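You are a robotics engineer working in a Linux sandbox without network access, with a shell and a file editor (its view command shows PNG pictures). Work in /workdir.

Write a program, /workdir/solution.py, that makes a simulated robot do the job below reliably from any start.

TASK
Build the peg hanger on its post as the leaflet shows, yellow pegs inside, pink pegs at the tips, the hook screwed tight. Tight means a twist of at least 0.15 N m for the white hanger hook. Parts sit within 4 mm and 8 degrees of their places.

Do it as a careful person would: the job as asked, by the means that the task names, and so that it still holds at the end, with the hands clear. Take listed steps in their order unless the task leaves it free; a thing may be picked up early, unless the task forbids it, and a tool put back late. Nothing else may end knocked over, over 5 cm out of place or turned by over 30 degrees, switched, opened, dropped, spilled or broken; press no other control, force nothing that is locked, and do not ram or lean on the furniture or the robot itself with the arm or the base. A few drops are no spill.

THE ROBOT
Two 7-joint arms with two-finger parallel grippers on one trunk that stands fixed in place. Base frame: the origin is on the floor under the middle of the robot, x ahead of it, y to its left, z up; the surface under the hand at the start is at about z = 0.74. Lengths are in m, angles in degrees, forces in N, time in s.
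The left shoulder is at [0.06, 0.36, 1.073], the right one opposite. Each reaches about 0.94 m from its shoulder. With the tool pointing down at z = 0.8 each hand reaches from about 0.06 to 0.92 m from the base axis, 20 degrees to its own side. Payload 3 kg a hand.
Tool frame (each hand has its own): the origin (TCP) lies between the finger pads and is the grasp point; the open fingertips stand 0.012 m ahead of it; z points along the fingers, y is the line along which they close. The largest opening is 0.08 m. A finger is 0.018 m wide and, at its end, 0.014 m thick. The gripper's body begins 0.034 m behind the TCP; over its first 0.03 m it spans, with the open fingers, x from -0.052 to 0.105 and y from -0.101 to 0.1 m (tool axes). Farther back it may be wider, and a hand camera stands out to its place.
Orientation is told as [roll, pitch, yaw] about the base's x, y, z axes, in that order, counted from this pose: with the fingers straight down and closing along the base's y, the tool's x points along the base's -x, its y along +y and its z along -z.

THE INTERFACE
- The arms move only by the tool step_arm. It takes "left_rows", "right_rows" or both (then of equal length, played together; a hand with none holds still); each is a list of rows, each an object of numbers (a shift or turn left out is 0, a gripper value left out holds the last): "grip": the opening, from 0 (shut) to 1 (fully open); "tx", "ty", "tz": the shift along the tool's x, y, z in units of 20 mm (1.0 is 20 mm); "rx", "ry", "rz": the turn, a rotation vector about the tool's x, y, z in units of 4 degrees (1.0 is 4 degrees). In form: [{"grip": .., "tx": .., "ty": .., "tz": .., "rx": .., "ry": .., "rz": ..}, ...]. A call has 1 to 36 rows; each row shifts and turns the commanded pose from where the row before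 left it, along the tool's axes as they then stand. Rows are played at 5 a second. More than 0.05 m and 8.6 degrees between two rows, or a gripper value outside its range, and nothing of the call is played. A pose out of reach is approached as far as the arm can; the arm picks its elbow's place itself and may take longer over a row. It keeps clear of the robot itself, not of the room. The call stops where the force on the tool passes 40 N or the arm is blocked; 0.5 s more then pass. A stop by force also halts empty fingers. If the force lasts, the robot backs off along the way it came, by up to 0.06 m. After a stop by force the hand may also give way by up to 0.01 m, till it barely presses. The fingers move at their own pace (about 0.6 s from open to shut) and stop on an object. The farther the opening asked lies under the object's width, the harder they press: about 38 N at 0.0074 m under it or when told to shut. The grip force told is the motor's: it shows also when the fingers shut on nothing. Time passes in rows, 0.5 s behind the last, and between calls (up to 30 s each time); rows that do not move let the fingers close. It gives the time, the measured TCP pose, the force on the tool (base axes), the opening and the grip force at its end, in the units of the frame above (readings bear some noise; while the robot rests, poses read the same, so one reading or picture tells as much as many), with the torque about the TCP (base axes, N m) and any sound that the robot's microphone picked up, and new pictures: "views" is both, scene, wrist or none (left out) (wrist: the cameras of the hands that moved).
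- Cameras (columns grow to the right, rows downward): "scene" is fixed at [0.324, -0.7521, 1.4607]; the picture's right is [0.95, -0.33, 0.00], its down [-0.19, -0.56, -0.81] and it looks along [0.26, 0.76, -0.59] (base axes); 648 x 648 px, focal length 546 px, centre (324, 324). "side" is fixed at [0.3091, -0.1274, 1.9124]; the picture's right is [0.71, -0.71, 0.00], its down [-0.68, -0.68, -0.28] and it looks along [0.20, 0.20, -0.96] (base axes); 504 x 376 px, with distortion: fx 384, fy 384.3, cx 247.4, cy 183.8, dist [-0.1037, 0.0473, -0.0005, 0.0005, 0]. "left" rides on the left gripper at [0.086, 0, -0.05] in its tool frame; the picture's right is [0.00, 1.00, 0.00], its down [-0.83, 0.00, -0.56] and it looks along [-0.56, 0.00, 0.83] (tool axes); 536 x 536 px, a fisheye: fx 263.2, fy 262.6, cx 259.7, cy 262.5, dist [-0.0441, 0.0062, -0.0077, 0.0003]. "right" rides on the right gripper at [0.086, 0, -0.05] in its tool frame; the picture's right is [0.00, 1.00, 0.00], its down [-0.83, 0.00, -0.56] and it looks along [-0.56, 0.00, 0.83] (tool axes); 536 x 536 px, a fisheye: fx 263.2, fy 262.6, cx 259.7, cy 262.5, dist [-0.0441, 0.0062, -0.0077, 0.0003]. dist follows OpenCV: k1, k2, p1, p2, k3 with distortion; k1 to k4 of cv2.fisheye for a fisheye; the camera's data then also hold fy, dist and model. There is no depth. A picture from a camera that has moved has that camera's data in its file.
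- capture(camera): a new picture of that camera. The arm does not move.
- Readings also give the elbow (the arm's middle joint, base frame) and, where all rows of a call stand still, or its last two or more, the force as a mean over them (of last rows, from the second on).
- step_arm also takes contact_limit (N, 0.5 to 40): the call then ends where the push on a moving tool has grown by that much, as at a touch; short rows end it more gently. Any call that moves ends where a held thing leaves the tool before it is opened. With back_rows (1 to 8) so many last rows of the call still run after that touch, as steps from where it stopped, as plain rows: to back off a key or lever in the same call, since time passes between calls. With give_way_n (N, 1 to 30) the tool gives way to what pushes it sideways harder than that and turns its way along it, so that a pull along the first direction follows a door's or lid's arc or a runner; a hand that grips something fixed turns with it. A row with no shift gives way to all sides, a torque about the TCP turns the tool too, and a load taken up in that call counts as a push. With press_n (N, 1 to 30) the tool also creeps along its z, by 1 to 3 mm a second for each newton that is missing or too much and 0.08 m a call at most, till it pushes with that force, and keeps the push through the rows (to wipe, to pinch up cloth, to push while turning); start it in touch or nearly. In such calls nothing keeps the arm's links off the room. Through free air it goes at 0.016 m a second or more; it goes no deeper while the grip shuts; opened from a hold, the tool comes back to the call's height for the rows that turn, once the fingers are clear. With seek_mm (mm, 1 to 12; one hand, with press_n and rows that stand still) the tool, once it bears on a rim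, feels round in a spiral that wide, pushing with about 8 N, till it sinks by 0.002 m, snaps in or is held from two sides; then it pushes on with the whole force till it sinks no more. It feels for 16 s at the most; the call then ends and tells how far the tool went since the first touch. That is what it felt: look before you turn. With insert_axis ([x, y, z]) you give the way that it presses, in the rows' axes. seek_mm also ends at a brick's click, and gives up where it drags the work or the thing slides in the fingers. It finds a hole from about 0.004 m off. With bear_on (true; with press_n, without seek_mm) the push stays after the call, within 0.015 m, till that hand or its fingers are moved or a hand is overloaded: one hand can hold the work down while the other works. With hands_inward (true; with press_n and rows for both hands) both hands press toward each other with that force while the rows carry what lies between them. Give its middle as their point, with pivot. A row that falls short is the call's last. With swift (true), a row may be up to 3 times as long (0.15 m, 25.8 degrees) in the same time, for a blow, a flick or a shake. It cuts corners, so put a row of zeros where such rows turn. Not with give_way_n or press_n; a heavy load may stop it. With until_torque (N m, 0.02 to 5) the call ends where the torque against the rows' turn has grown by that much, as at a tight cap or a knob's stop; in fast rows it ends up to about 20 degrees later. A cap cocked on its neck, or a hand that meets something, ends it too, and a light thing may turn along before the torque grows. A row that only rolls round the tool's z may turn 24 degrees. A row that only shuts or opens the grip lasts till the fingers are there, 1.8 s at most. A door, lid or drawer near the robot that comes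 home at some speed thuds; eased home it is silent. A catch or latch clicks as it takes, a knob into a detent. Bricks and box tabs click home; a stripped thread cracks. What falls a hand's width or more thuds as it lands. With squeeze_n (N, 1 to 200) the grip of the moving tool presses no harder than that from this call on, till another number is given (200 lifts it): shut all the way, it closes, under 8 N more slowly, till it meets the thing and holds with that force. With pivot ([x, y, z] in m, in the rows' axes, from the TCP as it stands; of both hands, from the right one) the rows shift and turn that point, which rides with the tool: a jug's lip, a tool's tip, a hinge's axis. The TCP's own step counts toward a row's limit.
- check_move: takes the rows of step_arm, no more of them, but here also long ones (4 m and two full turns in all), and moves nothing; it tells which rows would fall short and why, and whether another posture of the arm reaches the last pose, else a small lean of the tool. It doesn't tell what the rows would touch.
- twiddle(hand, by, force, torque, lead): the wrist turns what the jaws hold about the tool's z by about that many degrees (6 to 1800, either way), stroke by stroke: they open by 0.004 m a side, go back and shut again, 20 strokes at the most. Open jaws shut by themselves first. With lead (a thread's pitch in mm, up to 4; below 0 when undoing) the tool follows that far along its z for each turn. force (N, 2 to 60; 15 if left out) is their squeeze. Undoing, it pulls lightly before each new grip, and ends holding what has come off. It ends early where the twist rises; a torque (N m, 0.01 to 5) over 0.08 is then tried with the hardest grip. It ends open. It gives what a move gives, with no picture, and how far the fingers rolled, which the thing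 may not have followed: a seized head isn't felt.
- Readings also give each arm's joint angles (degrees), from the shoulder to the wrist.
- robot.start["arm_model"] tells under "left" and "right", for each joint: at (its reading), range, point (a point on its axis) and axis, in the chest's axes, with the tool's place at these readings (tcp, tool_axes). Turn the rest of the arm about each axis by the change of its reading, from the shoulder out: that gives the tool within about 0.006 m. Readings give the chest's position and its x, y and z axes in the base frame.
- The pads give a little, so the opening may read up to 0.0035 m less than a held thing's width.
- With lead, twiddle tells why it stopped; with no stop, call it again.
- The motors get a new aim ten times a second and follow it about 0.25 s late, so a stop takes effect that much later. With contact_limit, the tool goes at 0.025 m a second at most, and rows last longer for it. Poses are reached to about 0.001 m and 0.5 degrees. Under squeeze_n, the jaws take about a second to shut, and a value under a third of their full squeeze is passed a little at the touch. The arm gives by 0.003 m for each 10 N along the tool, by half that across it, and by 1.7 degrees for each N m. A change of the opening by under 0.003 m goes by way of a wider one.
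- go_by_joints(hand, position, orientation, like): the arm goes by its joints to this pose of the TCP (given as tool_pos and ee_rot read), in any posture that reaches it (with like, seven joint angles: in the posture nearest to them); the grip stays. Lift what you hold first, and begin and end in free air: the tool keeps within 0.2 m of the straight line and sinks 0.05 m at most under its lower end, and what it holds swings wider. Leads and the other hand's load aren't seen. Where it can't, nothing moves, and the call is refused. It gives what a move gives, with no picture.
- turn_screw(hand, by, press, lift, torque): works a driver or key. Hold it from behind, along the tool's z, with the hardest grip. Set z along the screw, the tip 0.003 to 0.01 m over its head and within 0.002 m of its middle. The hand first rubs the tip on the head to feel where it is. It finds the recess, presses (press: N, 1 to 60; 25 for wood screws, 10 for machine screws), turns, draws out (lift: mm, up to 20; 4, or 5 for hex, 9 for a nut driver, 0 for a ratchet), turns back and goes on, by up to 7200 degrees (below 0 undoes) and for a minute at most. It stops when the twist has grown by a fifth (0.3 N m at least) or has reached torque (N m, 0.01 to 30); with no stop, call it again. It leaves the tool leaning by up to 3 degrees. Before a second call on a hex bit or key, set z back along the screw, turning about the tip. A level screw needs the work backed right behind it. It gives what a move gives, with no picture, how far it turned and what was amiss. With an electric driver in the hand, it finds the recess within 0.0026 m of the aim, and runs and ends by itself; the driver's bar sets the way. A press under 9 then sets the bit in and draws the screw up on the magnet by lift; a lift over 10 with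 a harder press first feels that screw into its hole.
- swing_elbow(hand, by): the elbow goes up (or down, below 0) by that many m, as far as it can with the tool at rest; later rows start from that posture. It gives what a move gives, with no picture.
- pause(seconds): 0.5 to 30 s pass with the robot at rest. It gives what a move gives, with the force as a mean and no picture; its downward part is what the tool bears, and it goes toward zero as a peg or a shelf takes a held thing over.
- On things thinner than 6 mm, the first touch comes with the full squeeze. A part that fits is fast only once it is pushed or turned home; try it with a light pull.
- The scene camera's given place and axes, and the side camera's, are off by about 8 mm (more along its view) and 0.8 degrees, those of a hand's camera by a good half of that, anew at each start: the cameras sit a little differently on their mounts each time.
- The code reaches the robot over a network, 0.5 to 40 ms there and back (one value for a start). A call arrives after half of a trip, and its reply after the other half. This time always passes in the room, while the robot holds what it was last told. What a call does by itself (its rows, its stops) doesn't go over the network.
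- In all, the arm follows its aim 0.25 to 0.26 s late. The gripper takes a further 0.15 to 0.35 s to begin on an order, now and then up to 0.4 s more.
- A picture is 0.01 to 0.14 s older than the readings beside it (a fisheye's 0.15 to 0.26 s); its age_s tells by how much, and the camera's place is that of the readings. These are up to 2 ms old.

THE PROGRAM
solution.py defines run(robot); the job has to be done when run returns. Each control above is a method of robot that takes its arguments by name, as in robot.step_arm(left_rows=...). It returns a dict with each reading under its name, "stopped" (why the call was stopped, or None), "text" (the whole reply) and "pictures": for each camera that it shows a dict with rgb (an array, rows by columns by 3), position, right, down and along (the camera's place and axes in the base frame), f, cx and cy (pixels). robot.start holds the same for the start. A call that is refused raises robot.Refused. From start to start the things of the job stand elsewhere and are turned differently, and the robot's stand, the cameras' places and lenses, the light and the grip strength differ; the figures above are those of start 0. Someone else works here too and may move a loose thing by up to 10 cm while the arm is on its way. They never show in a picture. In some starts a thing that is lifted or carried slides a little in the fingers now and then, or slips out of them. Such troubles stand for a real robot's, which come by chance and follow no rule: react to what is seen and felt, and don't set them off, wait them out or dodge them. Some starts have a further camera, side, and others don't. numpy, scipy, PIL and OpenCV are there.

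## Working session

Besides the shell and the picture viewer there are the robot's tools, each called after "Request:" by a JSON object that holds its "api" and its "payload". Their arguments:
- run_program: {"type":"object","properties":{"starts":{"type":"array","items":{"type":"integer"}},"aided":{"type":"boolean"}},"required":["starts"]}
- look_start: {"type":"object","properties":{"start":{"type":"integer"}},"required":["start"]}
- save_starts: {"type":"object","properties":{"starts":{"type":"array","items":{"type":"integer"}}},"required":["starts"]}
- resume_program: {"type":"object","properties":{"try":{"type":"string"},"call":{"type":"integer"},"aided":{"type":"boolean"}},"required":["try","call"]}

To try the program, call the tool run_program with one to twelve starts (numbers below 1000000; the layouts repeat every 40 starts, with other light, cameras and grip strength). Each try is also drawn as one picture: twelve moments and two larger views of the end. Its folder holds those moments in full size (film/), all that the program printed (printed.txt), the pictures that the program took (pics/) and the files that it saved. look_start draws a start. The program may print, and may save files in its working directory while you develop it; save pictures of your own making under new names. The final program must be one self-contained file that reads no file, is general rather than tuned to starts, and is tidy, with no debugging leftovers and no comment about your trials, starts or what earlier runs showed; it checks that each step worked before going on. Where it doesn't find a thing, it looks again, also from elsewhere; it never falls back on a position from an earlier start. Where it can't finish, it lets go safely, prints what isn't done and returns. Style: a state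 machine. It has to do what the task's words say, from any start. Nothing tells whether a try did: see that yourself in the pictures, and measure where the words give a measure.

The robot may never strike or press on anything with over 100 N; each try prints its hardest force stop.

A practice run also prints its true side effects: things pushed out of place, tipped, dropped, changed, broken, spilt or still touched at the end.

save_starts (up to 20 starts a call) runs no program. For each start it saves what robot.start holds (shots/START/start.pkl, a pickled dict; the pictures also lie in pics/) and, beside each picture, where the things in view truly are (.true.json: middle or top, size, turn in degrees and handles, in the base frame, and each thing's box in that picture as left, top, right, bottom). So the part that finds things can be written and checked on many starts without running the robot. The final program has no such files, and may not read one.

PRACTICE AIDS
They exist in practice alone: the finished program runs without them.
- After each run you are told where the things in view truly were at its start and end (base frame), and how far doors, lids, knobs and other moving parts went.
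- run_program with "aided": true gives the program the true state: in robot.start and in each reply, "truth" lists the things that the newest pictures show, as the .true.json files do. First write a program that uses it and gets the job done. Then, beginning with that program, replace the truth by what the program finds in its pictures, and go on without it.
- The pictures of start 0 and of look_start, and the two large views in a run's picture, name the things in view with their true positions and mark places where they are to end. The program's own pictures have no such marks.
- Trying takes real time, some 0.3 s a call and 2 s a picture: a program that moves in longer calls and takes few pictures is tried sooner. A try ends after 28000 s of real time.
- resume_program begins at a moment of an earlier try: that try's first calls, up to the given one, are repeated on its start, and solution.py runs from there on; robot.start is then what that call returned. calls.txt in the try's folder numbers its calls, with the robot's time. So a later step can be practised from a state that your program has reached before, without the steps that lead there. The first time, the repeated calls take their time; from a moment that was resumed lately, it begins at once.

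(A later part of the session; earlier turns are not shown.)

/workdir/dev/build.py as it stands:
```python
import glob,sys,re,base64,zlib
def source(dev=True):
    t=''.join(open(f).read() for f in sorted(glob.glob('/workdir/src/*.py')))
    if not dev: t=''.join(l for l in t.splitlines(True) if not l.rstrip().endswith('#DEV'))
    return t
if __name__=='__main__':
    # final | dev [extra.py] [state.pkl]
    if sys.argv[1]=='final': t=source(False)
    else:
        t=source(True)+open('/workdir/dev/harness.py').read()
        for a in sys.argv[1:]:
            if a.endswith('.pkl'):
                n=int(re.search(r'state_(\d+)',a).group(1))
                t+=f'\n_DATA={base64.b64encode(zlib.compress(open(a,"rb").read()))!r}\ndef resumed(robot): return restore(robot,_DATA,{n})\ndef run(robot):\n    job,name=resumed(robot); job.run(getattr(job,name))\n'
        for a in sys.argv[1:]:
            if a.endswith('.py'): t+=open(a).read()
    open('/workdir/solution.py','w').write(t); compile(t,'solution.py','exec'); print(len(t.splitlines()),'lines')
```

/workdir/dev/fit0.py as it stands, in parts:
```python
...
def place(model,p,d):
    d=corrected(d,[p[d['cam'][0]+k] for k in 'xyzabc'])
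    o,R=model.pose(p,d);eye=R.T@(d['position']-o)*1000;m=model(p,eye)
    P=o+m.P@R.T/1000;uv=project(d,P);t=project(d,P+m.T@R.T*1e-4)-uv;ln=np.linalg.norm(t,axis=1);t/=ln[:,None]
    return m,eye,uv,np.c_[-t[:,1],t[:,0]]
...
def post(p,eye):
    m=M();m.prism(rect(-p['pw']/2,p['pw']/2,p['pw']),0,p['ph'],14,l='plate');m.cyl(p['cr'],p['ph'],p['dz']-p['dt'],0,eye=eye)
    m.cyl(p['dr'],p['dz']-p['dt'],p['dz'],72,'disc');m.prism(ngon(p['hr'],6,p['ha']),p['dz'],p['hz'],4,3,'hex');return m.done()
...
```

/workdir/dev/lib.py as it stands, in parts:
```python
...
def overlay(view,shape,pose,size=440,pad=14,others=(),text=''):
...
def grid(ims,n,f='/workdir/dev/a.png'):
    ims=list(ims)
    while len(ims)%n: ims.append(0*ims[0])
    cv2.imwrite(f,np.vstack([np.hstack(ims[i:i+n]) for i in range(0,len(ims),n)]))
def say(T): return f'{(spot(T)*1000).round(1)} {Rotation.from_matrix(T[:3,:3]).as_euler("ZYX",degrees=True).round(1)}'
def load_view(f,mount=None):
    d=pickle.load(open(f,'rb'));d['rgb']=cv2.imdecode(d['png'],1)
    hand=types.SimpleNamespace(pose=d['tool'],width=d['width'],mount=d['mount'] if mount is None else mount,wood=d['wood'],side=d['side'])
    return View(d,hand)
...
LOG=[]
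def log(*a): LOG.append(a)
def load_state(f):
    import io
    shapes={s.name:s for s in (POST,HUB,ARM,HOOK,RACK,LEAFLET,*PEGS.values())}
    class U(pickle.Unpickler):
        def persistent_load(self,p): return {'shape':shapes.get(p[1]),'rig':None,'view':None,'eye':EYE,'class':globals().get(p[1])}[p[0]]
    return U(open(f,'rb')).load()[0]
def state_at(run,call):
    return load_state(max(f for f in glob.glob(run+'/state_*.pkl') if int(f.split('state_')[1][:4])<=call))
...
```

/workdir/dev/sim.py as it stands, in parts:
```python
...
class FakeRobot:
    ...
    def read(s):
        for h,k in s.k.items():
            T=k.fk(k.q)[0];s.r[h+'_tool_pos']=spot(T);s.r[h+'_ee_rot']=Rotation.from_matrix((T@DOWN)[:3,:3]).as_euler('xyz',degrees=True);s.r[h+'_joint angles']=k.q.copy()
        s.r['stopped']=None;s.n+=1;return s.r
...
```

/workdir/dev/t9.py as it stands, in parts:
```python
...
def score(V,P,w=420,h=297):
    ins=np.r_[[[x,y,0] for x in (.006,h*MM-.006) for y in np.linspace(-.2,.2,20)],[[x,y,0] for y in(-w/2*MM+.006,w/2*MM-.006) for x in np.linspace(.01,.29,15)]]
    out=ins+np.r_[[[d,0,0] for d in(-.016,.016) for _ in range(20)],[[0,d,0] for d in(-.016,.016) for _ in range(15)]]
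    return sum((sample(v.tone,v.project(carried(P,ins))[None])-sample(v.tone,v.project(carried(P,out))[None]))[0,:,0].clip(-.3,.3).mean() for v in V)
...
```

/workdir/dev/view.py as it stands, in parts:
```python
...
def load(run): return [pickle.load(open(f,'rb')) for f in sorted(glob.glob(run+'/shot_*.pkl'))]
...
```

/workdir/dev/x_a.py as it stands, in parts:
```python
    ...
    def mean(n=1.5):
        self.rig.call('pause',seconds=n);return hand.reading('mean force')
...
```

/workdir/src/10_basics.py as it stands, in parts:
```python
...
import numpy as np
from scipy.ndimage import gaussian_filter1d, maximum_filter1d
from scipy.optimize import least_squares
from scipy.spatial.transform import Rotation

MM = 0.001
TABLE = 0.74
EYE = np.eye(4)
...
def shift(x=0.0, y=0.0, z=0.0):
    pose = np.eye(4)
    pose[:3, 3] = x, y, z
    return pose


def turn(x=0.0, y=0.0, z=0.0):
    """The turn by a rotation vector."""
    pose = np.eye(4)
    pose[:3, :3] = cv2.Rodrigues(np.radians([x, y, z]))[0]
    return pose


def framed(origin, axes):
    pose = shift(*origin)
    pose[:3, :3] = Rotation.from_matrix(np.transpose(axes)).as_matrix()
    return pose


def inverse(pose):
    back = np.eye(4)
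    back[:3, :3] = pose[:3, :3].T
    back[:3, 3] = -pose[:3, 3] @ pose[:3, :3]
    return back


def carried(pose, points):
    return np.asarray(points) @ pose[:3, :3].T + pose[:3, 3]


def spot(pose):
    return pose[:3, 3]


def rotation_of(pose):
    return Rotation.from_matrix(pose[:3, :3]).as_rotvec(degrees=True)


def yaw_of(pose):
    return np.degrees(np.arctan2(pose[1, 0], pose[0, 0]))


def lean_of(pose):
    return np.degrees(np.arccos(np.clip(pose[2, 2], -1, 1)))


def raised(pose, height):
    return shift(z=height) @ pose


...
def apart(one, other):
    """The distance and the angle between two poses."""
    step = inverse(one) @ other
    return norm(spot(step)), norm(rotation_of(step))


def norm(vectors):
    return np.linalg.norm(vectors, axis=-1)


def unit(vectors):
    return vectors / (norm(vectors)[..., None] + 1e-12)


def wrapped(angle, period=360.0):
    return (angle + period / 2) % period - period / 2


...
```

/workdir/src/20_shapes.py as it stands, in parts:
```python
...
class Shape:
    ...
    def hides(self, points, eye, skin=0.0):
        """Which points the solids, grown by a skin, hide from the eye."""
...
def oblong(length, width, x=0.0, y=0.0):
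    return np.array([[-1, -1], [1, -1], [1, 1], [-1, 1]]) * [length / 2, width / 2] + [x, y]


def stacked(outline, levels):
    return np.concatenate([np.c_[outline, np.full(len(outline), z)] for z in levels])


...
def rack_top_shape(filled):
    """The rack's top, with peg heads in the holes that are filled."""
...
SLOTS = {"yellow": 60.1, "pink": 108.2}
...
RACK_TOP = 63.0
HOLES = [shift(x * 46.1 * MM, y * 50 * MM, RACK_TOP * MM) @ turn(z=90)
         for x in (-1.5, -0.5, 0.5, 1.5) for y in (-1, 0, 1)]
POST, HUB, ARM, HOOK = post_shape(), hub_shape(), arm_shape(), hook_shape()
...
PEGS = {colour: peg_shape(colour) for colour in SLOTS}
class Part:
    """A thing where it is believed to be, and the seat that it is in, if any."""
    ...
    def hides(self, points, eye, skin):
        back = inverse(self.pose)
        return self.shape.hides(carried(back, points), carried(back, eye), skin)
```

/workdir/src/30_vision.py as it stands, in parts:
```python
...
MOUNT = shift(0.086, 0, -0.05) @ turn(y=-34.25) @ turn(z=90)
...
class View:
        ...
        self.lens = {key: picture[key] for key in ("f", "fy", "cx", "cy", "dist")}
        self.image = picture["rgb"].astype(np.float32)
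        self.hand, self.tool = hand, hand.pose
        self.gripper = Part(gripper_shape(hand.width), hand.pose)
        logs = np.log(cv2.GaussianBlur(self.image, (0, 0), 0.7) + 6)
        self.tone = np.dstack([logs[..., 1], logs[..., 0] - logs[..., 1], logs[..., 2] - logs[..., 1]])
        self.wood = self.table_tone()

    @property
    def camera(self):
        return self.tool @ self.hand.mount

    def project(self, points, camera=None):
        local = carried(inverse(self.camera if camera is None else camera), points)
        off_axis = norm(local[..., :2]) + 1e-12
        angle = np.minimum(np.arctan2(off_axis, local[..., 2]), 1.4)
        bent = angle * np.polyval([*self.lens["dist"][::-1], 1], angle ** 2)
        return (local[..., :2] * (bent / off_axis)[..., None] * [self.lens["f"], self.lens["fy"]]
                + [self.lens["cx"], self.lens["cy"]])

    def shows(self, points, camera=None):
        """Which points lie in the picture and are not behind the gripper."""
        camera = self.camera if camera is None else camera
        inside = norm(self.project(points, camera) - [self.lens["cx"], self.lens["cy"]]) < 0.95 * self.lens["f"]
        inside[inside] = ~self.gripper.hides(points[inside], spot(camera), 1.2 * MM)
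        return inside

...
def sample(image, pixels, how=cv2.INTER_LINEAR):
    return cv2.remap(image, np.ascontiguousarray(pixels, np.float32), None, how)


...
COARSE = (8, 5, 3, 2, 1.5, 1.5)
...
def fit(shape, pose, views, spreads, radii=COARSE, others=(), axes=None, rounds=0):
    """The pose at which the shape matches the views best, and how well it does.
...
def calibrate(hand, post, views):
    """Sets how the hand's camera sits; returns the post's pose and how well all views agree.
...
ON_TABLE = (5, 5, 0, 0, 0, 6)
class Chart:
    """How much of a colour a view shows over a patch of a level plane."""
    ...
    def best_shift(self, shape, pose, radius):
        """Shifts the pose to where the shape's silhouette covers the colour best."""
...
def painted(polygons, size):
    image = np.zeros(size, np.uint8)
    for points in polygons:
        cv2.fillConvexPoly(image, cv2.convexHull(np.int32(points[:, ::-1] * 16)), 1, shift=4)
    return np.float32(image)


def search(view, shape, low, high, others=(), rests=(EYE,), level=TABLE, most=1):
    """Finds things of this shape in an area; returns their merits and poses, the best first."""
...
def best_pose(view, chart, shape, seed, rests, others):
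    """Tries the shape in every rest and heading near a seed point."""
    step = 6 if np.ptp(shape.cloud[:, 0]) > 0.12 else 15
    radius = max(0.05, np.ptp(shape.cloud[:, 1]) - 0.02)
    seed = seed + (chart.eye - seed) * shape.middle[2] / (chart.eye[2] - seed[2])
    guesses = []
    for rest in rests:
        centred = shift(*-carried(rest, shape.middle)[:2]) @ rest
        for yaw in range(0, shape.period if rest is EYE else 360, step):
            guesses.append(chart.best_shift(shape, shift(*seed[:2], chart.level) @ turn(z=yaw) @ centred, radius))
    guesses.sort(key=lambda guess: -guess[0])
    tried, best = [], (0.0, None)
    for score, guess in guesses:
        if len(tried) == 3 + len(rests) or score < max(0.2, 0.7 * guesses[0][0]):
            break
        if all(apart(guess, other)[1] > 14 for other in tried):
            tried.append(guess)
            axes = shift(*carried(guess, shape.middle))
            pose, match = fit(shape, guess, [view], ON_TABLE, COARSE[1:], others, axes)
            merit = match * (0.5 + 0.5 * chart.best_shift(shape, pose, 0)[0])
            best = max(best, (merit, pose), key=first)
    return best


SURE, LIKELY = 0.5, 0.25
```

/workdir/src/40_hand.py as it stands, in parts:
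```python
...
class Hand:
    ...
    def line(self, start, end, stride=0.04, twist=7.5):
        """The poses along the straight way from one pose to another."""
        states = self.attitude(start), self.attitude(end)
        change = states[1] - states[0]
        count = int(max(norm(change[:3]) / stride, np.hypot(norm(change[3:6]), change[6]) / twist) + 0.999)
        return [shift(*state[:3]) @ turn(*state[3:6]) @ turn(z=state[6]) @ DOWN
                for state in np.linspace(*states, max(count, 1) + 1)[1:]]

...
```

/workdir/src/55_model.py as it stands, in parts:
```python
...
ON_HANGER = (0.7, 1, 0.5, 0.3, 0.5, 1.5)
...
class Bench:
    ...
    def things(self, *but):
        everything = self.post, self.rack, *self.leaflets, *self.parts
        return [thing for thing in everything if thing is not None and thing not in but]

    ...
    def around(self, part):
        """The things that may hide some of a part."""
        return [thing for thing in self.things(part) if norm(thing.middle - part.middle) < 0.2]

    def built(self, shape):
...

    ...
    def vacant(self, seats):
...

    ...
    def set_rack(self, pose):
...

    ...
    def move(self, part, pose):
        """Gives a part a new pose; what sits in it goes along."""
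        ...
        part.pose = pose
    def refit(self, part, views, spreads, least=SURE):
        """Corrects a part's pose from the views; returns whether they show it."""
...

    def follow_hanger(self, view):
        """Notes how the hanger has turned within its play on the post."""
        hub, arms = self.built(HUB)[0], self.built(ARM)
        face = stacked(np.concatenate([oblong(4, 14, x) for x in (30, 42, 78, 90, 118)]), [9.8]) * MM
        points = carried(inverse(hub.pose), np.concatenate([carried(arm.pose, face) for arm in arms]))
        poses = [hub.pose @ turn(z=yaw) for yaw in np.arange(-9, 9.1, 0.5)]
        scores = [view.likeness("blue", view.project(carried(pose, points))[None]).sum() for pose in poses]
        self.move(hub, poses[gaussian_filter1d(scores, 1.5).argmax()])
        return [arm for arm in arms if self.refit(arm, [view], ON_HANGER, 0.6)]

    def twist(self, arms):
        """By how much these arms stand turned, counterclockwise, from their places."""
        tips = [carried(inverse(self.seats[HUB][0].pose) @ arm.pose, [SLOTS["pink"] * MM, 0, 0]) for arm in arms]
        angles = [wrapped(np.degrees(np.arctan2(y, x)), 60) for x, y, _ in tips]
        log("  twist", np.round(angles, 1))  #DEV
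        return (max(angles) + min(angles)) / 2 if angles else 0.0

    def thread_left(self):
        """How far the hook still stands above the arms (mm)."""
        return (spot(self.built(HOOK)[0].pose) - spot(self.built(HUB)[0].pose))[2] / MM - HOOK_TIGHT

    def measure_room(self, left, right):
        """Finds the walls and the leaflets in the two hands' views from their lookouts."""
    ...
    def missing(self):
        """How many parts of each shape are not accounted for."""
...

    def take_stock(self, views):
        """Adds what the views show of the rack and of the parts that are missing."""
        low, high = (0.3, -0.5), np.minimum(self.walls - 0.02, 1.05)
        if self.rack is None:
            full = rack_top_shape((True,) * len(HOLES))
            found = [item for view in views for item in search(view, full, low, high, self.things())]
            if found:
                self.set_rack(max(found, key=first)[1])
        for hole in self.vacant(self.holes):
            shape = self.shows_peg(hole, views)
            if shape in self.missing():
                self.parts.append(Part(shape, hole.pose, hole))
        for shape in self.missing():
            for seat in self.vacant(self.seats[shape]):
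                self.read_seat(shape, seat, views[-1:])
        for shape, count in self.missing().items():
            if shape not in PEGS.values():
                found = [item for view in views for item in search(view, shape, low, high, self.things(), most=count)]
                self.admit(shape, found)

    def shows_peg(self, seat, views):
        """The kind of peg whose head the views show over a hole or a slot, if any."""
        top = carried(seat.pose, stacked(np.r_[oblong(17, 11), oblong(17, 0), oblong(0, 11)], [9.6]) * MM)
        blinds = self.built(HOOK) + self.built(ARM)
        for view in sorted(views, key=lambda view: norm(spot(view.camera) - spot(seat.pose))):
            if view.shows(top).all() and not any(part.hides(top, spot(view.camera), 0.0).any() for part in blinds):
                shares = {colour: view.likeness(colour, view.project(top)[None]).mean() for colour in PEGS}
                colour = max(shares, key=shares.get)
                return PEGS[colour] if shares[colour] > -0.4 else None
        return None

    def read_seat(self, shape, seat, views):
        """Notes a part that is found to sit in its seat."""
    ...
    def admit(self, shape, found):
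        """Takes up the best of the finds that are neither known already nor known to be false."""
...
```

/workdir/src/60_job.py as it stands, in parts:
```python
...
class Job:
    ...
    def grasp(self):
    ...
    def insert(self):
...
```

```bash
cd /workdir/dev; cat > t13.py <<'E'
from lib import *
ims=[]
for k in (0,12):
    r=f'/workdir/runs/021_start{k}'
    job=load_state(sorted(glob.glob(r+'/state_*calibrate.pkl'))[0]);P0=job.bench.post.pose
    fs=sorted(glob.glob(r+'/view_*.pkl'))
    hand=types.SimpleNamespace(mount=MOUNT,side='left')
    vs=[load_view(f) for f in fs[:14]];vs=[v for v in vs if v.hand.side=='left']
    for v in vs: v.hand=hand
    for name,sel in (('l5',vs[2:]),('l7',vs)):
        hand.mount=MOUNT;P,m=calibrate(hand,P0,sel);print(k,name,LOG[-1][3][:6],LOG[-1][4][:6])
        print('  per view',[ (np.round(spot(Q)*1e3-spot(P)*1e3,1).tolist(),round(yaw_of(Q),1),round(float(mm),2)) for v in vs for Q,mm in [fit(POST,P,[v],(2,2,2,0,0,2),COARSE[1:])]])
        if name=='l5': ims+=[overlay(v,POST,P,380) for v in sel]
        out=[]
        for f in sorted(glob.glob(r+'/state_*insert.pkl'))[:12]:
            j=load_state(f);h=j.hand
            if h.side!='left' or h.load.shape is not ARM: continue
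            n=int(f.split('state_')[1][:4]);line=[l for l in open(r+'/log.txt') if f' c{n+2} ' in l and 'hold' in l][0];vi=int(line.split(' v')[1].split(']')[0])
            v=load_view(fs[vi-1],hand.mount);Q,mm=fit(ARM,v.tool@h.hold,[v],(1,1,2,1,2,1.5),COARSE,(),v.tool,2);D=inverse(v.tool)@Q@inverse(h.hold)
            out.append(np.r_[spot(D)*1e3,rotation_of(D),mm])
        print('  in hand',np.mean(out,0).round(2))
grid(ims,5)
E
OMP_NUM_THREADS=1 python t13.py
```

```text
0 l5 [ 1.71  4.02  0.38 -0.05  0.07  0.09] [ 2.26  4.29  0.7   0.06 -0.1   0.16]
  per view [([-3.2, -2.3, 0.3], np.float64(0.4), 0.68), ([-1.8, -2.3, -0.5], np.float64(2.2), 0.73), ([0.4, -0.0, -0.6], np.float64(0.2), 0.7), ([0.0, 0.1, 0.2], np.float64(2.0), 0.64), ([-0.6, 0.1, -0.5], np.float64(1.2), 0.65), ([-0.1, -0.3, -0.5], np.float64(0.2), 0.6), ([-0.0, 0.0, -0.3], np.float64(-0.4), 0.85)]
  in hand [-0.27  1.15 -1.02  0.18 -0.05  0.16  0.73]
0 l7 [ 0.34  3.96  0.46 -0.1   0.45  0.09] [ 0.61  1.73  1.96 -0.67  0.39  0.24]
  per view [([0.2, 0.1, 0.5], np.float64(0.1), 0.69), ([1.6, -0.9, -1.9], np.float64(2.5), 0.75), ([0.0, -0.1, -0.1], np.float64(-0.0), 0.74), ([0.2, 0.1, -0.2], np.float64(1.6), 0.6), ([0.5, 0.1, -0.7], np.float64(0.8), 0.62), ([-0.2, 0.1, 0.1], np.float64(0.4), 0.66), ([-0.9, 0.1, -1.8], np.float64(-1.6), 0.86)]
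  in hand [ 0.41  0.17  0.52  0.04 -0.69  0.01  0.74]
12 l5 [-1.91  7.02  6.78  0.07 -0.02  0.07] [-1.9   8.02  7.04  0.39 -0.02  0.12]
  per view [([-3.3, -2.1, -0.2], np.float64(0.0), 0.7), ([-1.7, -1.9, -0.6], np.float64(2.2), 0.75), ([0.2, 0.1, -0.1], np.float64(0.1), 0.7), ([-0.3, 0.1, 0.4], np.float64(1.4), 0.67), ([-0.6, 0.2, -0.0], np.float64(1.1), 0.69), ([0.1, -0.4, -0.7], np.float64(0.1), 0.6), ([0.0, 0.0, -0.5], np.float64(-0.5), 0.88)]
  in hand [-0.26  1.04 -0.61  0.38  1.07  0.13  0.78]
12 l7 [-3.36  7.1   6.82  0.05  0.41  0.07] [-3.34  5.33  8.14 -0.37  0.43  0.14]
  per view [([-0.1, 0.1, 0.4], np.float64(0.1), 0.74), ([-0.3, -0.0, 0.5], np.float64(-0.6), 0.69), ([-0.2, -0.1, 0.4], np.float64(-0.2), 0.81), ([-0.4, 0.1, 0.5], np.float64(0.0), 0.68), ([0.4, 0.0, -0.2], np.float64(1.1), 0.68), ([-0.1, -0.3, -0.5], np.float64(0.6), 0.59), ([-0.7, 0.0, -1.9], np.float64(-1.4), 0.84)]
  in hand [ 0.7   0.24  0.78  0.2   0.32 -0.1   0.79]
```

View /workdir/dev/a.png

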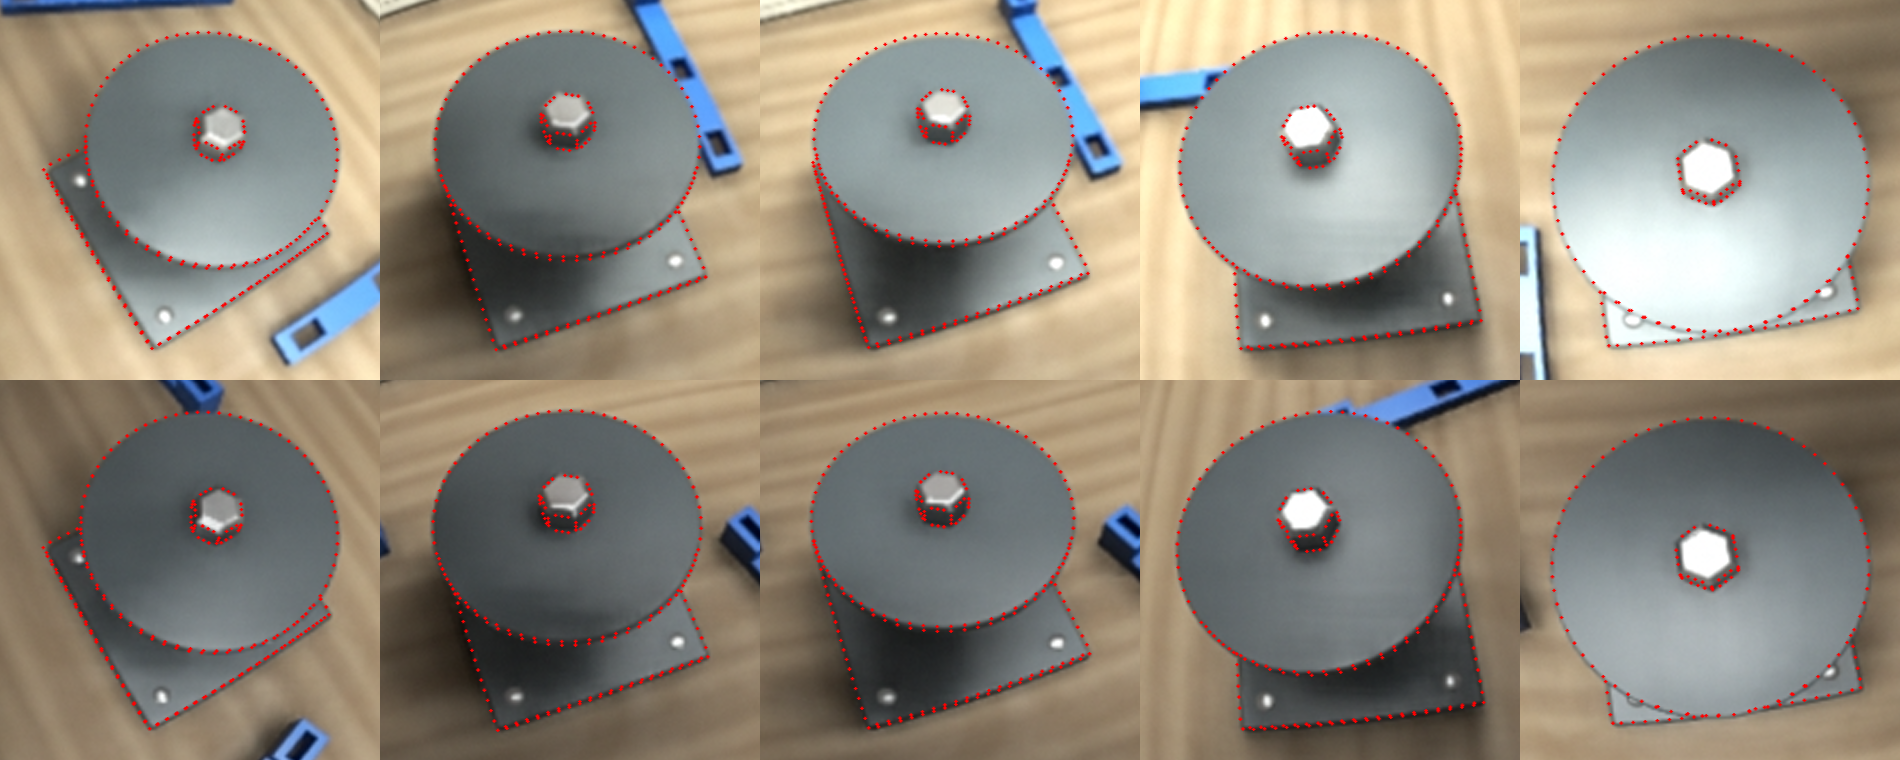

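```bash
cd /workdir/dev; cat > t13.py <<'E'
from lib import *
for k in (0,2,7,9,12,17):
  for side in ('right','left'):
    r=f'/workdir/runs/021_start{k}'
    job=load_state(sorted(glob.glob(r+'/state_*calibrate.pkl'))[0]);P0=job.bench.post.pose
    fs=sorted(glob.glob(r+'/view_*.pkl'))
    hand=types.SimpleNamespace(mount=MOUNT,side=side)
    vs=[load_view(f) for f in fs[:14]];vs=[v for v in vs if v.hand.side==side]
    for v in vs: v.hand=hand
    held=[]
    for f in sorted(glob.glob(r+'/state_*insert.pkl')):
        j=load_state(f);h=j.hand
        if h.side!=side or len(held)>7: continue
        n=int(f.split('state_')[1][:4]);line=[l for l in open(r+'/log.txt') if f' c{n+2} ' in l and 'hold' in l][0];vi=int(line.split(' v')[1].split(']')[0])
        v=load_view(fs[vi-1]);v.hand=hand;held.append((v,h.load.shape,inverse(j.move.grasp.tool)))
    s=f'{k} {side[0]}'
    for name,sel in (('5',vs[2:]),('7',vs)):
        hand.mount=MOUNT;P,m=calibrate(hand,P0,sel);out=[]
        for v,sh,hold in held:
            Q,mm=fit(sh,v.tool@hold,[v],(1,1,2,1,2,1.5),COARSE,(),v.tool,1);D=inverse(v.tool)@Q@inverse(hold)
            out.append(np.r_[spot(D)*1e3,rotation_of(D),mm])
        s+=f'  | {name}: m {m:.2f} {np.median(out,0).round(1)[:6]} {np.median(out,0)[6]:.2f}'
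    print(s)
E
OMP_NUM_THREADS=1 python t13.py
```

```text
0 r  | 5: m 0.78 [ 0.3 -0.  -0.1 -0.1 -0.2 -0.3] 0.76  | 7: m 0.75 [ 0.2 -0.  -0.1 -0.1 -0.2 -0.3] 0.76
0 l  | 5: m 0.61 [-0.2  1.1 -1.1  0.2  0.2  0.2] 0.75  | 7: m 0.67 [ 0.5  0.2  0.5  0.  -0.4  0.1] 0.75
2 r  | 5: m 0.72 [ 0.1 -0.   0.2 -0.2 -0.3  0. ] 0.71  | 7: m 0.66 [-0.2  0.5 -0.1 -0.2 -0.1  0.2] 0.71
2 l  | 5: m 0.73 [ 0.1 -0.3 -0.1 -0.2 -0.4  0. ] 0.85  | 7: m 0.74 [-0.1  0.1 -0.1 -0.1 -0.4  0.2] 0.85
7 r  | 5: m 0.71 [ 0.3 -0.1 -0.5  0.1 -0.   0. ] 0.68  | 7: m 0.71 [ 0.  -0.  -0.4  0.1  0.1  0. ] 0.68
7 l  | 5: m 0.75 [ 0.3  0.2 -0.4  0.1 -0.2  0.1] 0.79  | 7: m 0.75 [ 0.3  0.1 -0.4  0.  -0.2  0. ] 0.78
9 r  | 5: m 0.72 [ 0.2 -0.3 -0.4 -0.2 -0.2  0. ] 0.84  | 7: m 0.75 [ 0.3  0.2 -0.2 -0.1 -0.2  0.7] 0.86
9 l  | 5: m 0.71 [ 0.1 -0.2 -0.4  0.2 -0.2 -0.1] 0.81  | 7: m 0.74 [ 0.   0.1 -0.2  0.2 -0.2  0.1] 0.82
12 r  | 5: m 0.73 [0.1 0.  0.1 0.  0.  0. ] 0.73  | 7: m 0.72 [ 0.1  0.1  0.2  0.  -0.   0.1] 0.73
12 l  | 5: m 0.67 [-0.1  1.  -1.   0.4  0.5  0.2] 0.79  | 7: m 0.70 [ 0.7  0.2  0.6  0.1 -0.2 -0. ] 0.80
17 r  | 5: m 0.76 [ 0.2 -0.  -0.4  0.1  0.2  0. ] 0.80  | 7: m 0.75 [ 0.3  0.2 -0.3  0.1  0.1  0.1] 0.81
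17 l  | 5: m 0.74 [-0.  -0.  -0.4  0.  -0.1 -0. ] 0.69  | 7: m 0.74 [ 0.   0.1 -0.3  0.  -0.1 -0. ] 0.69
```

```bash
cd /workdir; python - <<'E'
def sub(f,a,b):
    t=open(f).read(); assert t.count(a)==1,(f,a,t.count(a)); open(f,'w').write(t.replace(a,b))
sub('src/10_basics.py','from scipy.ndimage import gaussian_filter1d, maximum_filter1d\n','from scipy.ndimage import gaussian_filter, gaussian_filter1d, label, maximum_filter1d\n')
sub('src/10_basics.py','from scipy.spatial.transform','from scipy.spatial import ConvexHull\nfrom scipy.spatial.transform')
sub('src/20_shapes.py','''    @property
    def middle(self):
        return (self.cloud''','''    @functools.cached_property
    def rests(self):
        """The planes on which the shape can lie, as outward normal and depth."""
        hull = ConvexHull(np.concatenate(self.corners))
        planes = np.unique(hull.equations.round(5), axis=0)
        heights = -(planes[:, :3] @ self.cloud.mean(0) + planes[:, 3])
        feet = self.cloud.mean(0) + planes[:, :3] * heights[:, None]
        return planes[(feet @ planes[:, :3].T + planes[:, 3]).max(1) < 1e-5]

    @property
    def middle(self):
        return (self.cloud''')
sub('src/30_vision.py','''SURE, LIKELY = 0.5, 0.25''','''SURE, LIKELY = 0.5, 0.25


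class Hull:
    """The cells of the space over a place that several views show in a colour that nothing known explains."""

    CELL, COUNTS = 4 * MM, (110, 110, 36)

    def __init__(self, views, colour, place, things):
        self.low = np.array([*place[:2] - np.multiply(self.COUNTS[:2], self.CELL / 2), TABLE + self.CELL / 2])
        points = (np.indices(self.COUNTS, np.float32).reshape(3, -1).T * self.CELL + self.low)
        votes = np.array([self.votes(view, colour, points, things) for view in views])
        likely = np.flatnonzero((votes > 0).sum(0) >= 1)
        for view, cast in zip(views, votes):
            seen = view.shows(points[likely])
            for thing in things:
                seen[seen] = ~thing.hides(points[likely[seen]], spot(view.camera), MM)
            cast[likely[~seen]] = 0
        self.score = gaussian_filter(votes.sum(0).reshape(self.COUNTS), 0.7, mode="nearest")
        self.solid = (((votes > 0).sum(0) >= 2) & (votes.min(0) > -0.5)).reshape(self.COUNTS)

    @staticmethod
    def votes(view, colour, points, things):
        likeness = view.likeness(colour, np.dstack(np.indices(view.image.shape[:2])[::-1]))
        known = [view.project(carried(thing.pose, corners))[:, ::-1]
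                 for thing in things if thing.shape.colour == colour for corners in thing.shape.corners]
        likeness[cv2.dilate(painted(known, likeness.shape), np.ones((7, 7))) > 0] = 0
        return sample(np.float32(likeness), view.project(points).reshape(Hull.COUNTS[0], -1, 2)).ravel()

    def lumps(self, most):
        """The cells of the largest lumps."""
        labels = label(gaussian_filter(np.float32(self.solid), 1.5) > 0.04)[0] * self.solid
        sizes = np.bincount(labels.ravel())[1:]
        return [np.argwhere(labels == index + 1) * self.CELL + self.low
                for index in np.argsort(-sizes)[:most] if sizes[index] > 12]

    def guesses(self, shape, lump, count):
        """Different poses in which the shape lies well within the colour around a lump."""
        cloud = shape.cloud[::len(shape.cloud) // 50 + 1] - shape.cloud.mean(0)
        turns = Rotation.random(5000, random_state=0).as_matrix()
        turned = np.einsum("rij,pj->rpi", turns, cloud)
        best, places = np.full(len(turns), -np.inf), np.zeros((len(turns), 3))
        for step in itertools.product((-6, 0, 6), (-6, 0, 6), (-16, -8, 0)):
            middles = np.tile(lump.mean(0) + np.multiply(step, MM), (len(turns), 1))
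            middles[:, 2] = np.maximum(middles[:, 2], TABLE - 2 * MM - turned[..., 2].min(1))
            cells = np.rint((turned + middles[:, None] - self.low) / self.CELL).astype(int)
            scores = self.score[tuple(np.clip(cells, 0, np.subtract(self.COUNTS, 1)).T)].mean(0)
            places[scores > best], best = middles[scores > best], np.maximum(best, scores)
        poses = []
        for index in np.argsort(-best)[:300]:
            pose = framed(places[index], turns[index].T) @ shift(*-shape.cloud.mean(0))
            alike = [pose @ turn(z=yaw) for yaw in range(0, 360, shape.period)]
            if len(poses) < count and all(apart(twin, other)[1] > 28 for twin in alike for other in poses):
                poses.append(pose)
        return poses


def laid_down(shape, pose, levels):
    """The poses near this one in which the shape rests on a plane at one of the levels."""
    middle, poses = carried(pose, shape.middle), []
    for plane in shape.rests:
        down = pose[:3, :3] @ plane[:3]
        angle = np.degrees(np.arccos(np.clip(-down[2], -1, 1)))
        level = shift(*middle) @ turn(*unit(np.cross(down, [0, 0, -1])) * angle) @ shift(*-middle) @ pose
        rises = np.subtract(levels, spot(level)[2] + plane[3])
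        poses += [raised(level, rise) for rise in rises if abs(rise) < 0.012 and angle < 35]
    return poses


def search_around(views, shape, place, things, levels):
    """Finds a thing of this shape near a place, however it lies; returns merits and poses."""
    hull, found = Hull(views, shape.colour, place, things), []

    def fitted(pose, spreads):
        others = [thing for thing in things if norm(thing.middle - spot(pose)) < 0.2]
        return fit(shape, pose, views, spreads, COARSE[1:], others, shift(*carried(pose, shape.middle)))[::-1]

    for lump in hull.lumps(2):
        free = sorted((fitted(pose, (5, 5, 5, 10, 10, 10)) for pose in hull.guesses(shape, lump, 14)), key=first)
        resting = [fitted(pose, ON_TABLE) for _, near in free[-4:] for pose in laid_down(shape, near, levels)]
        found.append(max([(match - 0.08, pose) for match, pose in free] + resting, key=first))
        log("  around", shape.name, len(lump), [round(m, 2) for m, _ in free[-4:]], [round(m, 2) for m, _ in resting], say(found[-1][1]))  #DEV
    return found''')
E
cd dev; cat > t14.py <<'E'
from lib import *
for s in (ARM,HUB,HOOK,PEGS['pink']): print(s.name,len(s.rests),s.rests[:8].round(3).tolist())
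r='/workdir/runs/021_start2'
job=state_at(r,580);b=job.bench
vs=[load_view(f'{r}/view_{i:03d}.pkl') for i in (74,75)]
print([say(v.camera) for v in vs]);t=time.time()
f=search_around(vs,PEGS['yellow'],np.array([.61,-.15,0]),b.things(),(TABLE,TABLE+.063))
print(time.time()-t,LOG[-2:],[(m,say(P),carried(P,PEGS['yellow'].middle)) for m,P in f])
grid([overlay(v,PEGS['yellow'],f[0][1],400,40) for v in vs]+[cv2.resize(v.image[::-1,::-1,::-1].astype(np.uint8),(400,400)) for v in vs],4)
import resource;print(resource.getrusage(0).ru_maxrss/1e3)
E
OMP_NUM_THREADS=1 python t14.py; sed -n 450,472p ../runs/021_start2/log.txt | cut -c1-140
```

```text
arm 6 [[-1.0, 0.0, 0.0, -0.01], [0.0, -1.0, 0.0, -0.008], [-0.0, -0.0, -1.0, 0.0], [-0.0, 1.0, -0.0, -0.008], [0.091, -0.0, 0.996, -0.021], [1.0, -0.0, -0.0, -0.122]]
hub 80 [[-0.995, -0.098, -0.0, -0.05], [-0.995, 0.098, 0.0, -0.05], [-0.957, -0.094, -0.274, -0.044], [-0.957, 0.094, -0.274, -0.044], [-0.957, -0.29, 0.0, -0.05], [-0.957, 0.29, -0.0, -0.05], [-0.92, -0.279, -0.274, -0.044], [-0.92, 0.279, -0.274, -0.044]]
hook 9 [[-0.954, -0.094, 0.283, -0.044], [-0.954, 0.094, 0.283, -0.044], [-0.089, -0.901, 0.424, -0.042], [-0.089, 0.901, 0.424, -0.042], [-0.009, -0.904, 0.428, -0.043], [-0.009, 0.904, 0.428, -0.043], [0.0, 0.0, -1.0, 0.0], [0.954, -0.094, 0.284, -0.044]]
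pink peg 6 [[-0.996, 0.0, -0.086, -0.01], [-0.0, -0.999, -0.047, -0.007], [-0.0, -0.0, -1.0, -0.058], [0.0, 0.0, 1.0, -0.01], [-0.0, 0.999, -0.047, -0.007], [0.996, -0.0, -0.086, -0.01]]
['[ 483.5   40.9 1049.6] [4.480e+01 1.000e-01 1.451e+02]', '[ 581.8  -99.4 1049.7] [-1.555e+02  1.000e-01  1.454e+02]']
3.390246629714966 [('  around', 'yellow peg', 130, [np.float64(0.42), np.float64(0.42), np.float64(0.42), np.float64(0.46)], [np.float64(0.31), np.float64(0.34), np.float64(0.3), np.float64(0.36)], '[592.8 -91.7 805.6] [-131.2   -4.2   -1.4]'), ('  around', 'yellow peg', 31, [np.float64(0.38), np.float64(0.4), np.float64(0.42), np.float64(0.44)], [np.float64(0.31), np.float64(0.3), np.float64(0.21)], '[ 630.5 -131.   754.5] [ 46.3   5.8 121.2]')] [(np.float64(0.3821513944223107), '[592.8 -91.7 805.6] [-131.2   -4.2   -1.4]', array([ 0.59117947, -0.09266483,  0.78121436])), (np.float64(0.35535620052770445), '[ 630.5 -131.   754.5] [ 46.3   5.8 121.2]', array([ 0.6162849 , -0.11559805,  0.76710796]))]
179.284
[ 809.8 c567 v73]   refit yellow peg [ 602.8 -336.9  802.6] [90.7  0.   0. ] moved [0.5 0.3] match 0.76
[ 809.8 c567 v73] STATE grasp 22:10:36
[ 814.7 c571 v73]   grip 0.013 [-0.  -0.4 -0. ]
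[ 818.2 c572 v73] STATE carry 22:10:47
[ 820.9 c573 v73]   SOUND heard: thud
[ 820.9 c573 v73] SETBACK carry the yellow peg slipped out
[ 820.9 c573 v73] STATE recover 22:10:50
[ 820.9 c573 v73] STATE search 22:10:50
[ 821.7 c574 v73]   STOPPED stopped in row 1 (right hand): the held thing left the tool; the commanded pose is now the measured one
[ 821.7 c574 v73] SETBACK search the right hand did not arrive (stopped in row 1 (right hand): the held thing left the tool; the commanded p
[ 821.7 c574 v73] STATE recover 22:10:51
[ 821.7 c574 v73] STATE search 22:10:51
[ 825.5 c577 v74]   read seat yellow peg 0.0
[ 825.5 c577 v74]   read seat yellow peg 0.0
[ 825.5 c577 v74] STATE search 22:10:56
[ 831.7 c580 v75]   read seat yellow peg 0.0
[ 831.7 c580 v75]   read seat yellow peg 0.0
[ 831.7 c580 v75] STATE search 22:11:04
[ 831.7 c580 v75] STATE choose 22:11:04
[ 831.7 c580 v75] move right yellow peg [ 556.8 -337.6  802.6] [90.4  0.   0. ] -> [5.77e+02 6.00e-01 8.46e+02] [31.6  0.   0. ] cost 1.0 gr
[ 831.7 c580 v75] STATE approach 22:11:04
[ 835.4 c583 v76]   rack [ 626.  -287.1  739.7] [0.5 0.  0. ] moved [0.4 0.1] match 0.66
[ 835.4 c583 v76]   refit yellow peg [ 557.4 -337.2  802.7] [90.5  0.   0. ] moved [0.5 0. ] match 0.8
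```

View /workdir/dev/a.png

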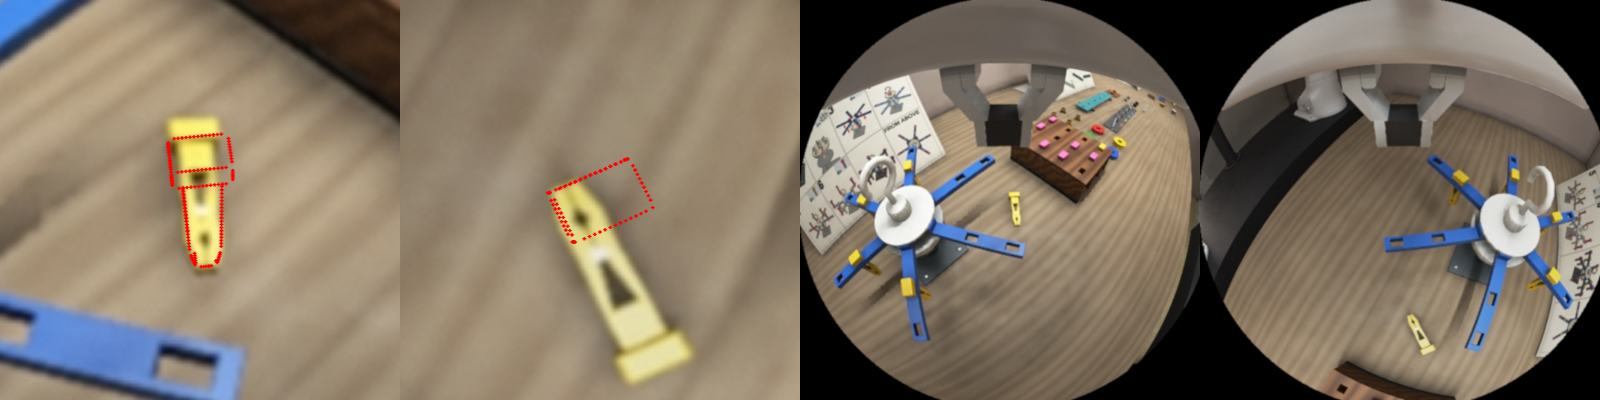

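```bash
cd /workdir; python - <<'E'
def sub(f,a,b):
    t=open(f).read(); assert t.count(a)==1,(f,a,t.count(a)); open(f,'w').write(t.replace(a,b))
def cut(f,a,b,new):
    t=open(f).read(); i=t.index(a); j=t.index(b,i) if b else len(t); open(f,'w').write(t[:i]+new+t[j:])
cut('src/20_shapes.py','    @functools.cached_property\n    def rests','    @property\n    def middle','''    @functools.cached_property
    def rests(self):
        """The poses in which the shape lies low and steady on the plane z = 0."""
        planes, centre = np.unique(ConvexHull(np.concatenate(self.corners)).equations.round(5), axis=0), self.cloud.mean(0)
        heights = -(planes[:, :3] @ centre + planes[:, 3])
        steady = ((centre + planes[:, :3] * heights[:, None]) @ planes[:, :3].T + planes[:, 3]).max(1) < 1e-5
        return [shift(z=-plane[3]) @ swing(plane[:3], [0, 0, -1]) for plane in planes[steady & (heights < 0.026)]]

''')
sub('src/10_basics.py','''def framed(''','''def swing(start, end):
    """The least turn that takes one direction to another."""
    hinge = np.cross(start, end)
    return turn(*unit(hinge) * np.degrees(np.arctan2(norm(hinge), np.dot(start, end))))


def framed(''')
f='src/30_vision.py'
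sub(f,'shape.period if rest is EYE else 360','shape.period if lean_of(rest) < 1 else 360')
sub(f,'len(tried) == 3 + len(rests)','len(tried) == 2 + 2 * len(rests)')
sub(f,'''            pose, match = fit(shape, guess, [view], ON_TABLE, COARSE[1:], others, axes)
            merit = match * (0.5 + 0.5 * chart.best_shift(shape, pose, 0)[0])
            best = max(best, (merit, pose), key=first)
    return best
''','''            best = max(best, appraise(shape, guess, [view], [chart], ON_TABLE, others), key=first)
    return best


def appraise(shape, guess, views, charts, spreads, others):
    """Fits a guess; returns its merit, by edges and by colour, and the pose."""
    middle = carried(guess, shape.middle)
    near = [other for other in others if norm(other.middle - middle) < 0.3]
    pose, match = fit(shape, guess, views, spreads, COARSE[1:], near, shift(*middle))
    return match * (0.5 + 0.5 * np.median([chart.best_shift(shape, pose, 0)[0] for chart in charts])), pose
''')
sub(f,'''            axes = shift(*carried(guess, shape.middle))
''','')
cut(f,'def laid_down(',None,'''def laid_down(shape, pose, levels):
    """The poses near this one in which the shape rests on a plane at one of the levels."""
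    middle, poses = carried(pose, shape.middle), []
    for rest, level in itertools.product(shape.rests, levels):
        righting = swing(pose[:3, :3] @ rest[2, :3], [0, 0, 1])
        height = level + carried(rest, shape.middle)[2]
        if lean_of(righting) < 35 and abs(height - middle[2]) < 0.015:
            poses.append(shift(*middle[:2], height) @ righting @ shift(*-middle) @ pose)
    return poses


def search_around(views, shape, place, things, levels):
    """Finds things of this shape near a place, however they lie; returns merits and poses.

    A pose that rests on one of the levels is preferred to one that leans on something.
    """
    low, high = place[:2] - 0.2, place[:2] + 0.2
    charts = [Chart(view, shape.colour, low - 0.15, high + 0.15, TABLE, things) for view in views]
    resting = [pose for view in views for _, pose in search(view, shape, low, high, things, shape.rests)]
    hull, leaning = Hull(views, shape.colour, place, things), []
    for lump in hull.lumps(2):
        guesses = hull.guesses(shape, lump, 40)
        guesses.sort(key=lambda pose: -sum(chart.best_shift(shape, pose, 0)[0] for chart in charts))
        fits = sorted((appraise(shape, pose, views, charts, (5, 5, 5, 10, 10, 10), things) for pose in guesses[:12]), key=first)
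        resting += [pose for _, near in fits[-3:] for pose in laid_down(shape, near, levels)]
        leaning += [(0.85 * merit, pose) for merit, pose in fits[-1:]]
    found = leaning + [appraise(shape, pose, views, charts, ON_TABLE, things) for pose in resting]
    log("  around", shape.name, len(leaning), [(round(float(m), 2), say(P)) for m, P in found])  #DEV
    return found
''')
sub('src/10_basics.py','''    hinge = np.cross(start, end)
''','''    hinge = np.cross(start, end) + [1e-9, 0, 0]
''')

f='src/55_model.py'
cut(f,'    def take_stock(self, views):','    def shows_peg(','''    def take_stock(self, views, place=None):
        """Adds what the views show of the rack and the missing parts: upright, or near a place in any pose."""
        low, high = (0.3, -0.5), np.minimum(self.walls - 0.02, 1.05)
        if self.rack is None:
            full = rack_top_shape((True,) * len(HOLES))
            found = [item for view in views for item in search(view, full, low, high, self.things())]
            if found:
                self.set_rack(max(found, key=first)[1])
        for hole in self.vacant(self.holes):
            shape = self.shows_peg(hole, views)
            if shape in self.missing() and place is None:
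                self.parts.append(Part(shape, hole.pose, hole))
            elif shape in self.missing():
                self.read_seat(shape, hole, views)
        for shape in self.missing():
            for seat in self.vacant(self.seats[shape]):
                self.read_seat(shape, seat, views)
        for shape, count in self.missing().items():
            if place is not None:
                self.admit(shape, search_around(views, shape, place, self.things(), (TABLE, TABLE + RACK_TOP * MM)))
            elif shape not in PEGS.values():
                self.admit(shape, [item for view in views for item in search(view, shape, low, high, self.things(), most=count)])

''')
cut(f,'    def follow_hanger(self, view):','    def thread_left(','''    def follow_hanger(self, view):
        """Notes how the hanger has turned within its play on the post; returns the arms that the view shows."""
        hub, arms = self.built(HUB)[0], self.built(ARM)
        face = stacked(np.concatenate([oblong(4, 14, x) for x in (30, 42, 78, 90, 118)]), [9.8]) * MM
        points = carried(inverse(hub.pose), np.concatenate([carried(arm.pose, face) for arm in arms]))
        poses = [hub.pose @ turn(z=yaw) for yaw in np.arange(-9, 9.1, 0.5)]
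        scores = [view.likeness("blue", view.project(carried(pose, points))[None]).sum() for pose in poses]
        before = hub.pose
        self.move(hub, poses[gaussian_filter1d(scores, 1.5).argmax()])
        seen = [arm for arm in arms if self.refit(arm, [view], ON_HANGER, 0.6)]
        if not seen:
            self.move(hub, before)
        return seen

    def twist(self, arms):
        """By how much these arms stand turned, counterclockwise, from their places."""
        tips = [carried(inverse(self.seats[HUB][0].pose) @ arm.pose, [SLOTS["pink"] * MM, 0, 0]) for arm in arms]
        angles = [wrapped(np.degrees(np.arctan2(y, x)), 60) for x, y, _ in tips]
        log("  twist", np.round(angles, 1))  #DEV
        return (max(angles) + min(angles)) / 2 if angles else 0.0

''')
E
cd dev; cat > t15.py <<'E'
from lib import *
for s in (ARM,HUB,HOOK,PEGS['pink']): print(s.name,[say(P) for P in s.rests])
ims=[]
for k in (12,7,17):
    r=f'/workdir/runs/021_start{k}';job=state_at(r,9999);b=job.bench
    for f in sorted(glob.glob(r+'/view_*.pkl'))[-2:]:
        v=load_view(f);LOG.clear();b.twist(b.follow_hanger(v));print([l[-1] for l in LOG])
        arm=b.built(ARM)[0];ims.append(overlay(v,ARM,arm.pose,500,70,b.around(arm)))
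        out=[]
        for p in b.built(PEGS['pink']):
            P,m=fit(p.shape,p.pose,[v],(2.5,2.5,.5,.5,.5,2),COARSE[1:],b.around(p),rounds=1);x,y,_=spot(P)-spot(b.post.pose);out.append((round(wrapped(np.degrees(np.arctan2(y,x))-30,60),1),round(m,2)))
        print('   ',np.array(out).T.tolist())
grid(ims,3)
E
OMP_NUM_THREADS=1 python t15.py;OMP_NUM_THREADS=1 python t14.py | tail -3 | cut -c1-900;OMP_NUM_THREADS=1 python t15.py >/dev/null
```

```text
arm ['[0. 0. 8.] [ 0.  0. 90.]', '[0. 0. 0.] [0. 0. 0.]', '[0. 0. 8.] [  0.   0. -90.]', '[ 0.   0.  20.9] [180.    5.2 180. ]']
hub ['[0. 0. 0.] [0. 0. 0.]']
hook ['[ 0.   0.  42.4] [ -8.   -5.1 115.2]', '[ 0.   0.  42.4] [   8.    -5.1 -115.2]', '[ 0.   0.  42.6] [ -0.8  -0.5 115.3]', '[ 0.   0.  42.6] [   0.8   -0.5 -115.3]']
pink peg ['[ 0.  0. 10.] [ -0.  -85.1   0. ]', '[0. 0. 7.] [ 0.   0.  87.3]', '[0. 0. 7.] [  0.    0.  -87.3]', '[ 0.  0. 10.] [ 0.  85.1  0. ]']
[np.float64(0.55), np.float64(0.59), np.float64(0.57), np.float64(0.63), np.float64(0.58), np.float64(0.51), array([-0.5])]
    [[2.4, 0.9, 0.4, 0.3, 0.6, 1.3], [0.63, 0.78, 0.84, 0.76, 0.74, 0.6]]
[np.float64(0.53), np.float64(0.42), np.float64(0.58), np.float64(0.32), np.float64(0.51), np.float64(0.51), array([], dtype=float64)]
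    [[1.7, 0.9, 0.8, 1.5, 1.3, 0.9], [0.63, 0.64, 0.8, 0.67, 0.73, 0.54]]
[np.float64(0.51), np.float64(0.61), np.float64(0.41), np.float64(0.47), np.float64(0.45), np.float64(0.54), array([-0.1])]
    [[0.5, 1.1, -0.6, 0.6, 0.6, 0.0], [0.56, 0.66, 0.58, 0.68, 0.63, 0.83]]
[np.float64(0.51), np.float64(0.46), np.float64(0.42), np.float64(0.64), np.float64(0.59), np.float64(0.48), array([0.7])]
    [[-0.2, 1.1, -0.4, 0.8, 0.0, -0.8], [0.59, 0.91, 0.76, 0.74, 0.83, 0.57]]
[np.float64(0.75), np.float64(0.74), np.float64(0.44), np.float64(0.34), np.float64(0.56), np.float64(0.55), array([0.2, 0.1])]
    [[0.3, 0.6, 0.6, 0.1, 0.4, 1.0], [0.67, 0.67, 0.67, 0.58, 0.81, 0.54]]
[np.float64(0.31), np.float64(0.42), np.float64(0.68), np.float64(0.56), np.float64(0.41), np.float64(0.62), array([ 0.6, -0. ])]
    [[0.6, 0.2, 0.8, 0.1, -0.3, 1.0], [0.78, 0.82, 0.8, 0.8, 0.61, 0.71]]Traceback (most recent call last):
  File "/workdir/dev/t14.py", line 2, in <module>
    for s in (ARM,HUB,HOOK,PEGS['pink']): print(s.name,len(s.rests),s.rests[:8].round(3).tolist())
                                                                    ^^^^^^^^^^^^^^^^^
AttributeError: 'list' object has no attribute 'round'. Did you mean: 'count'?
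```

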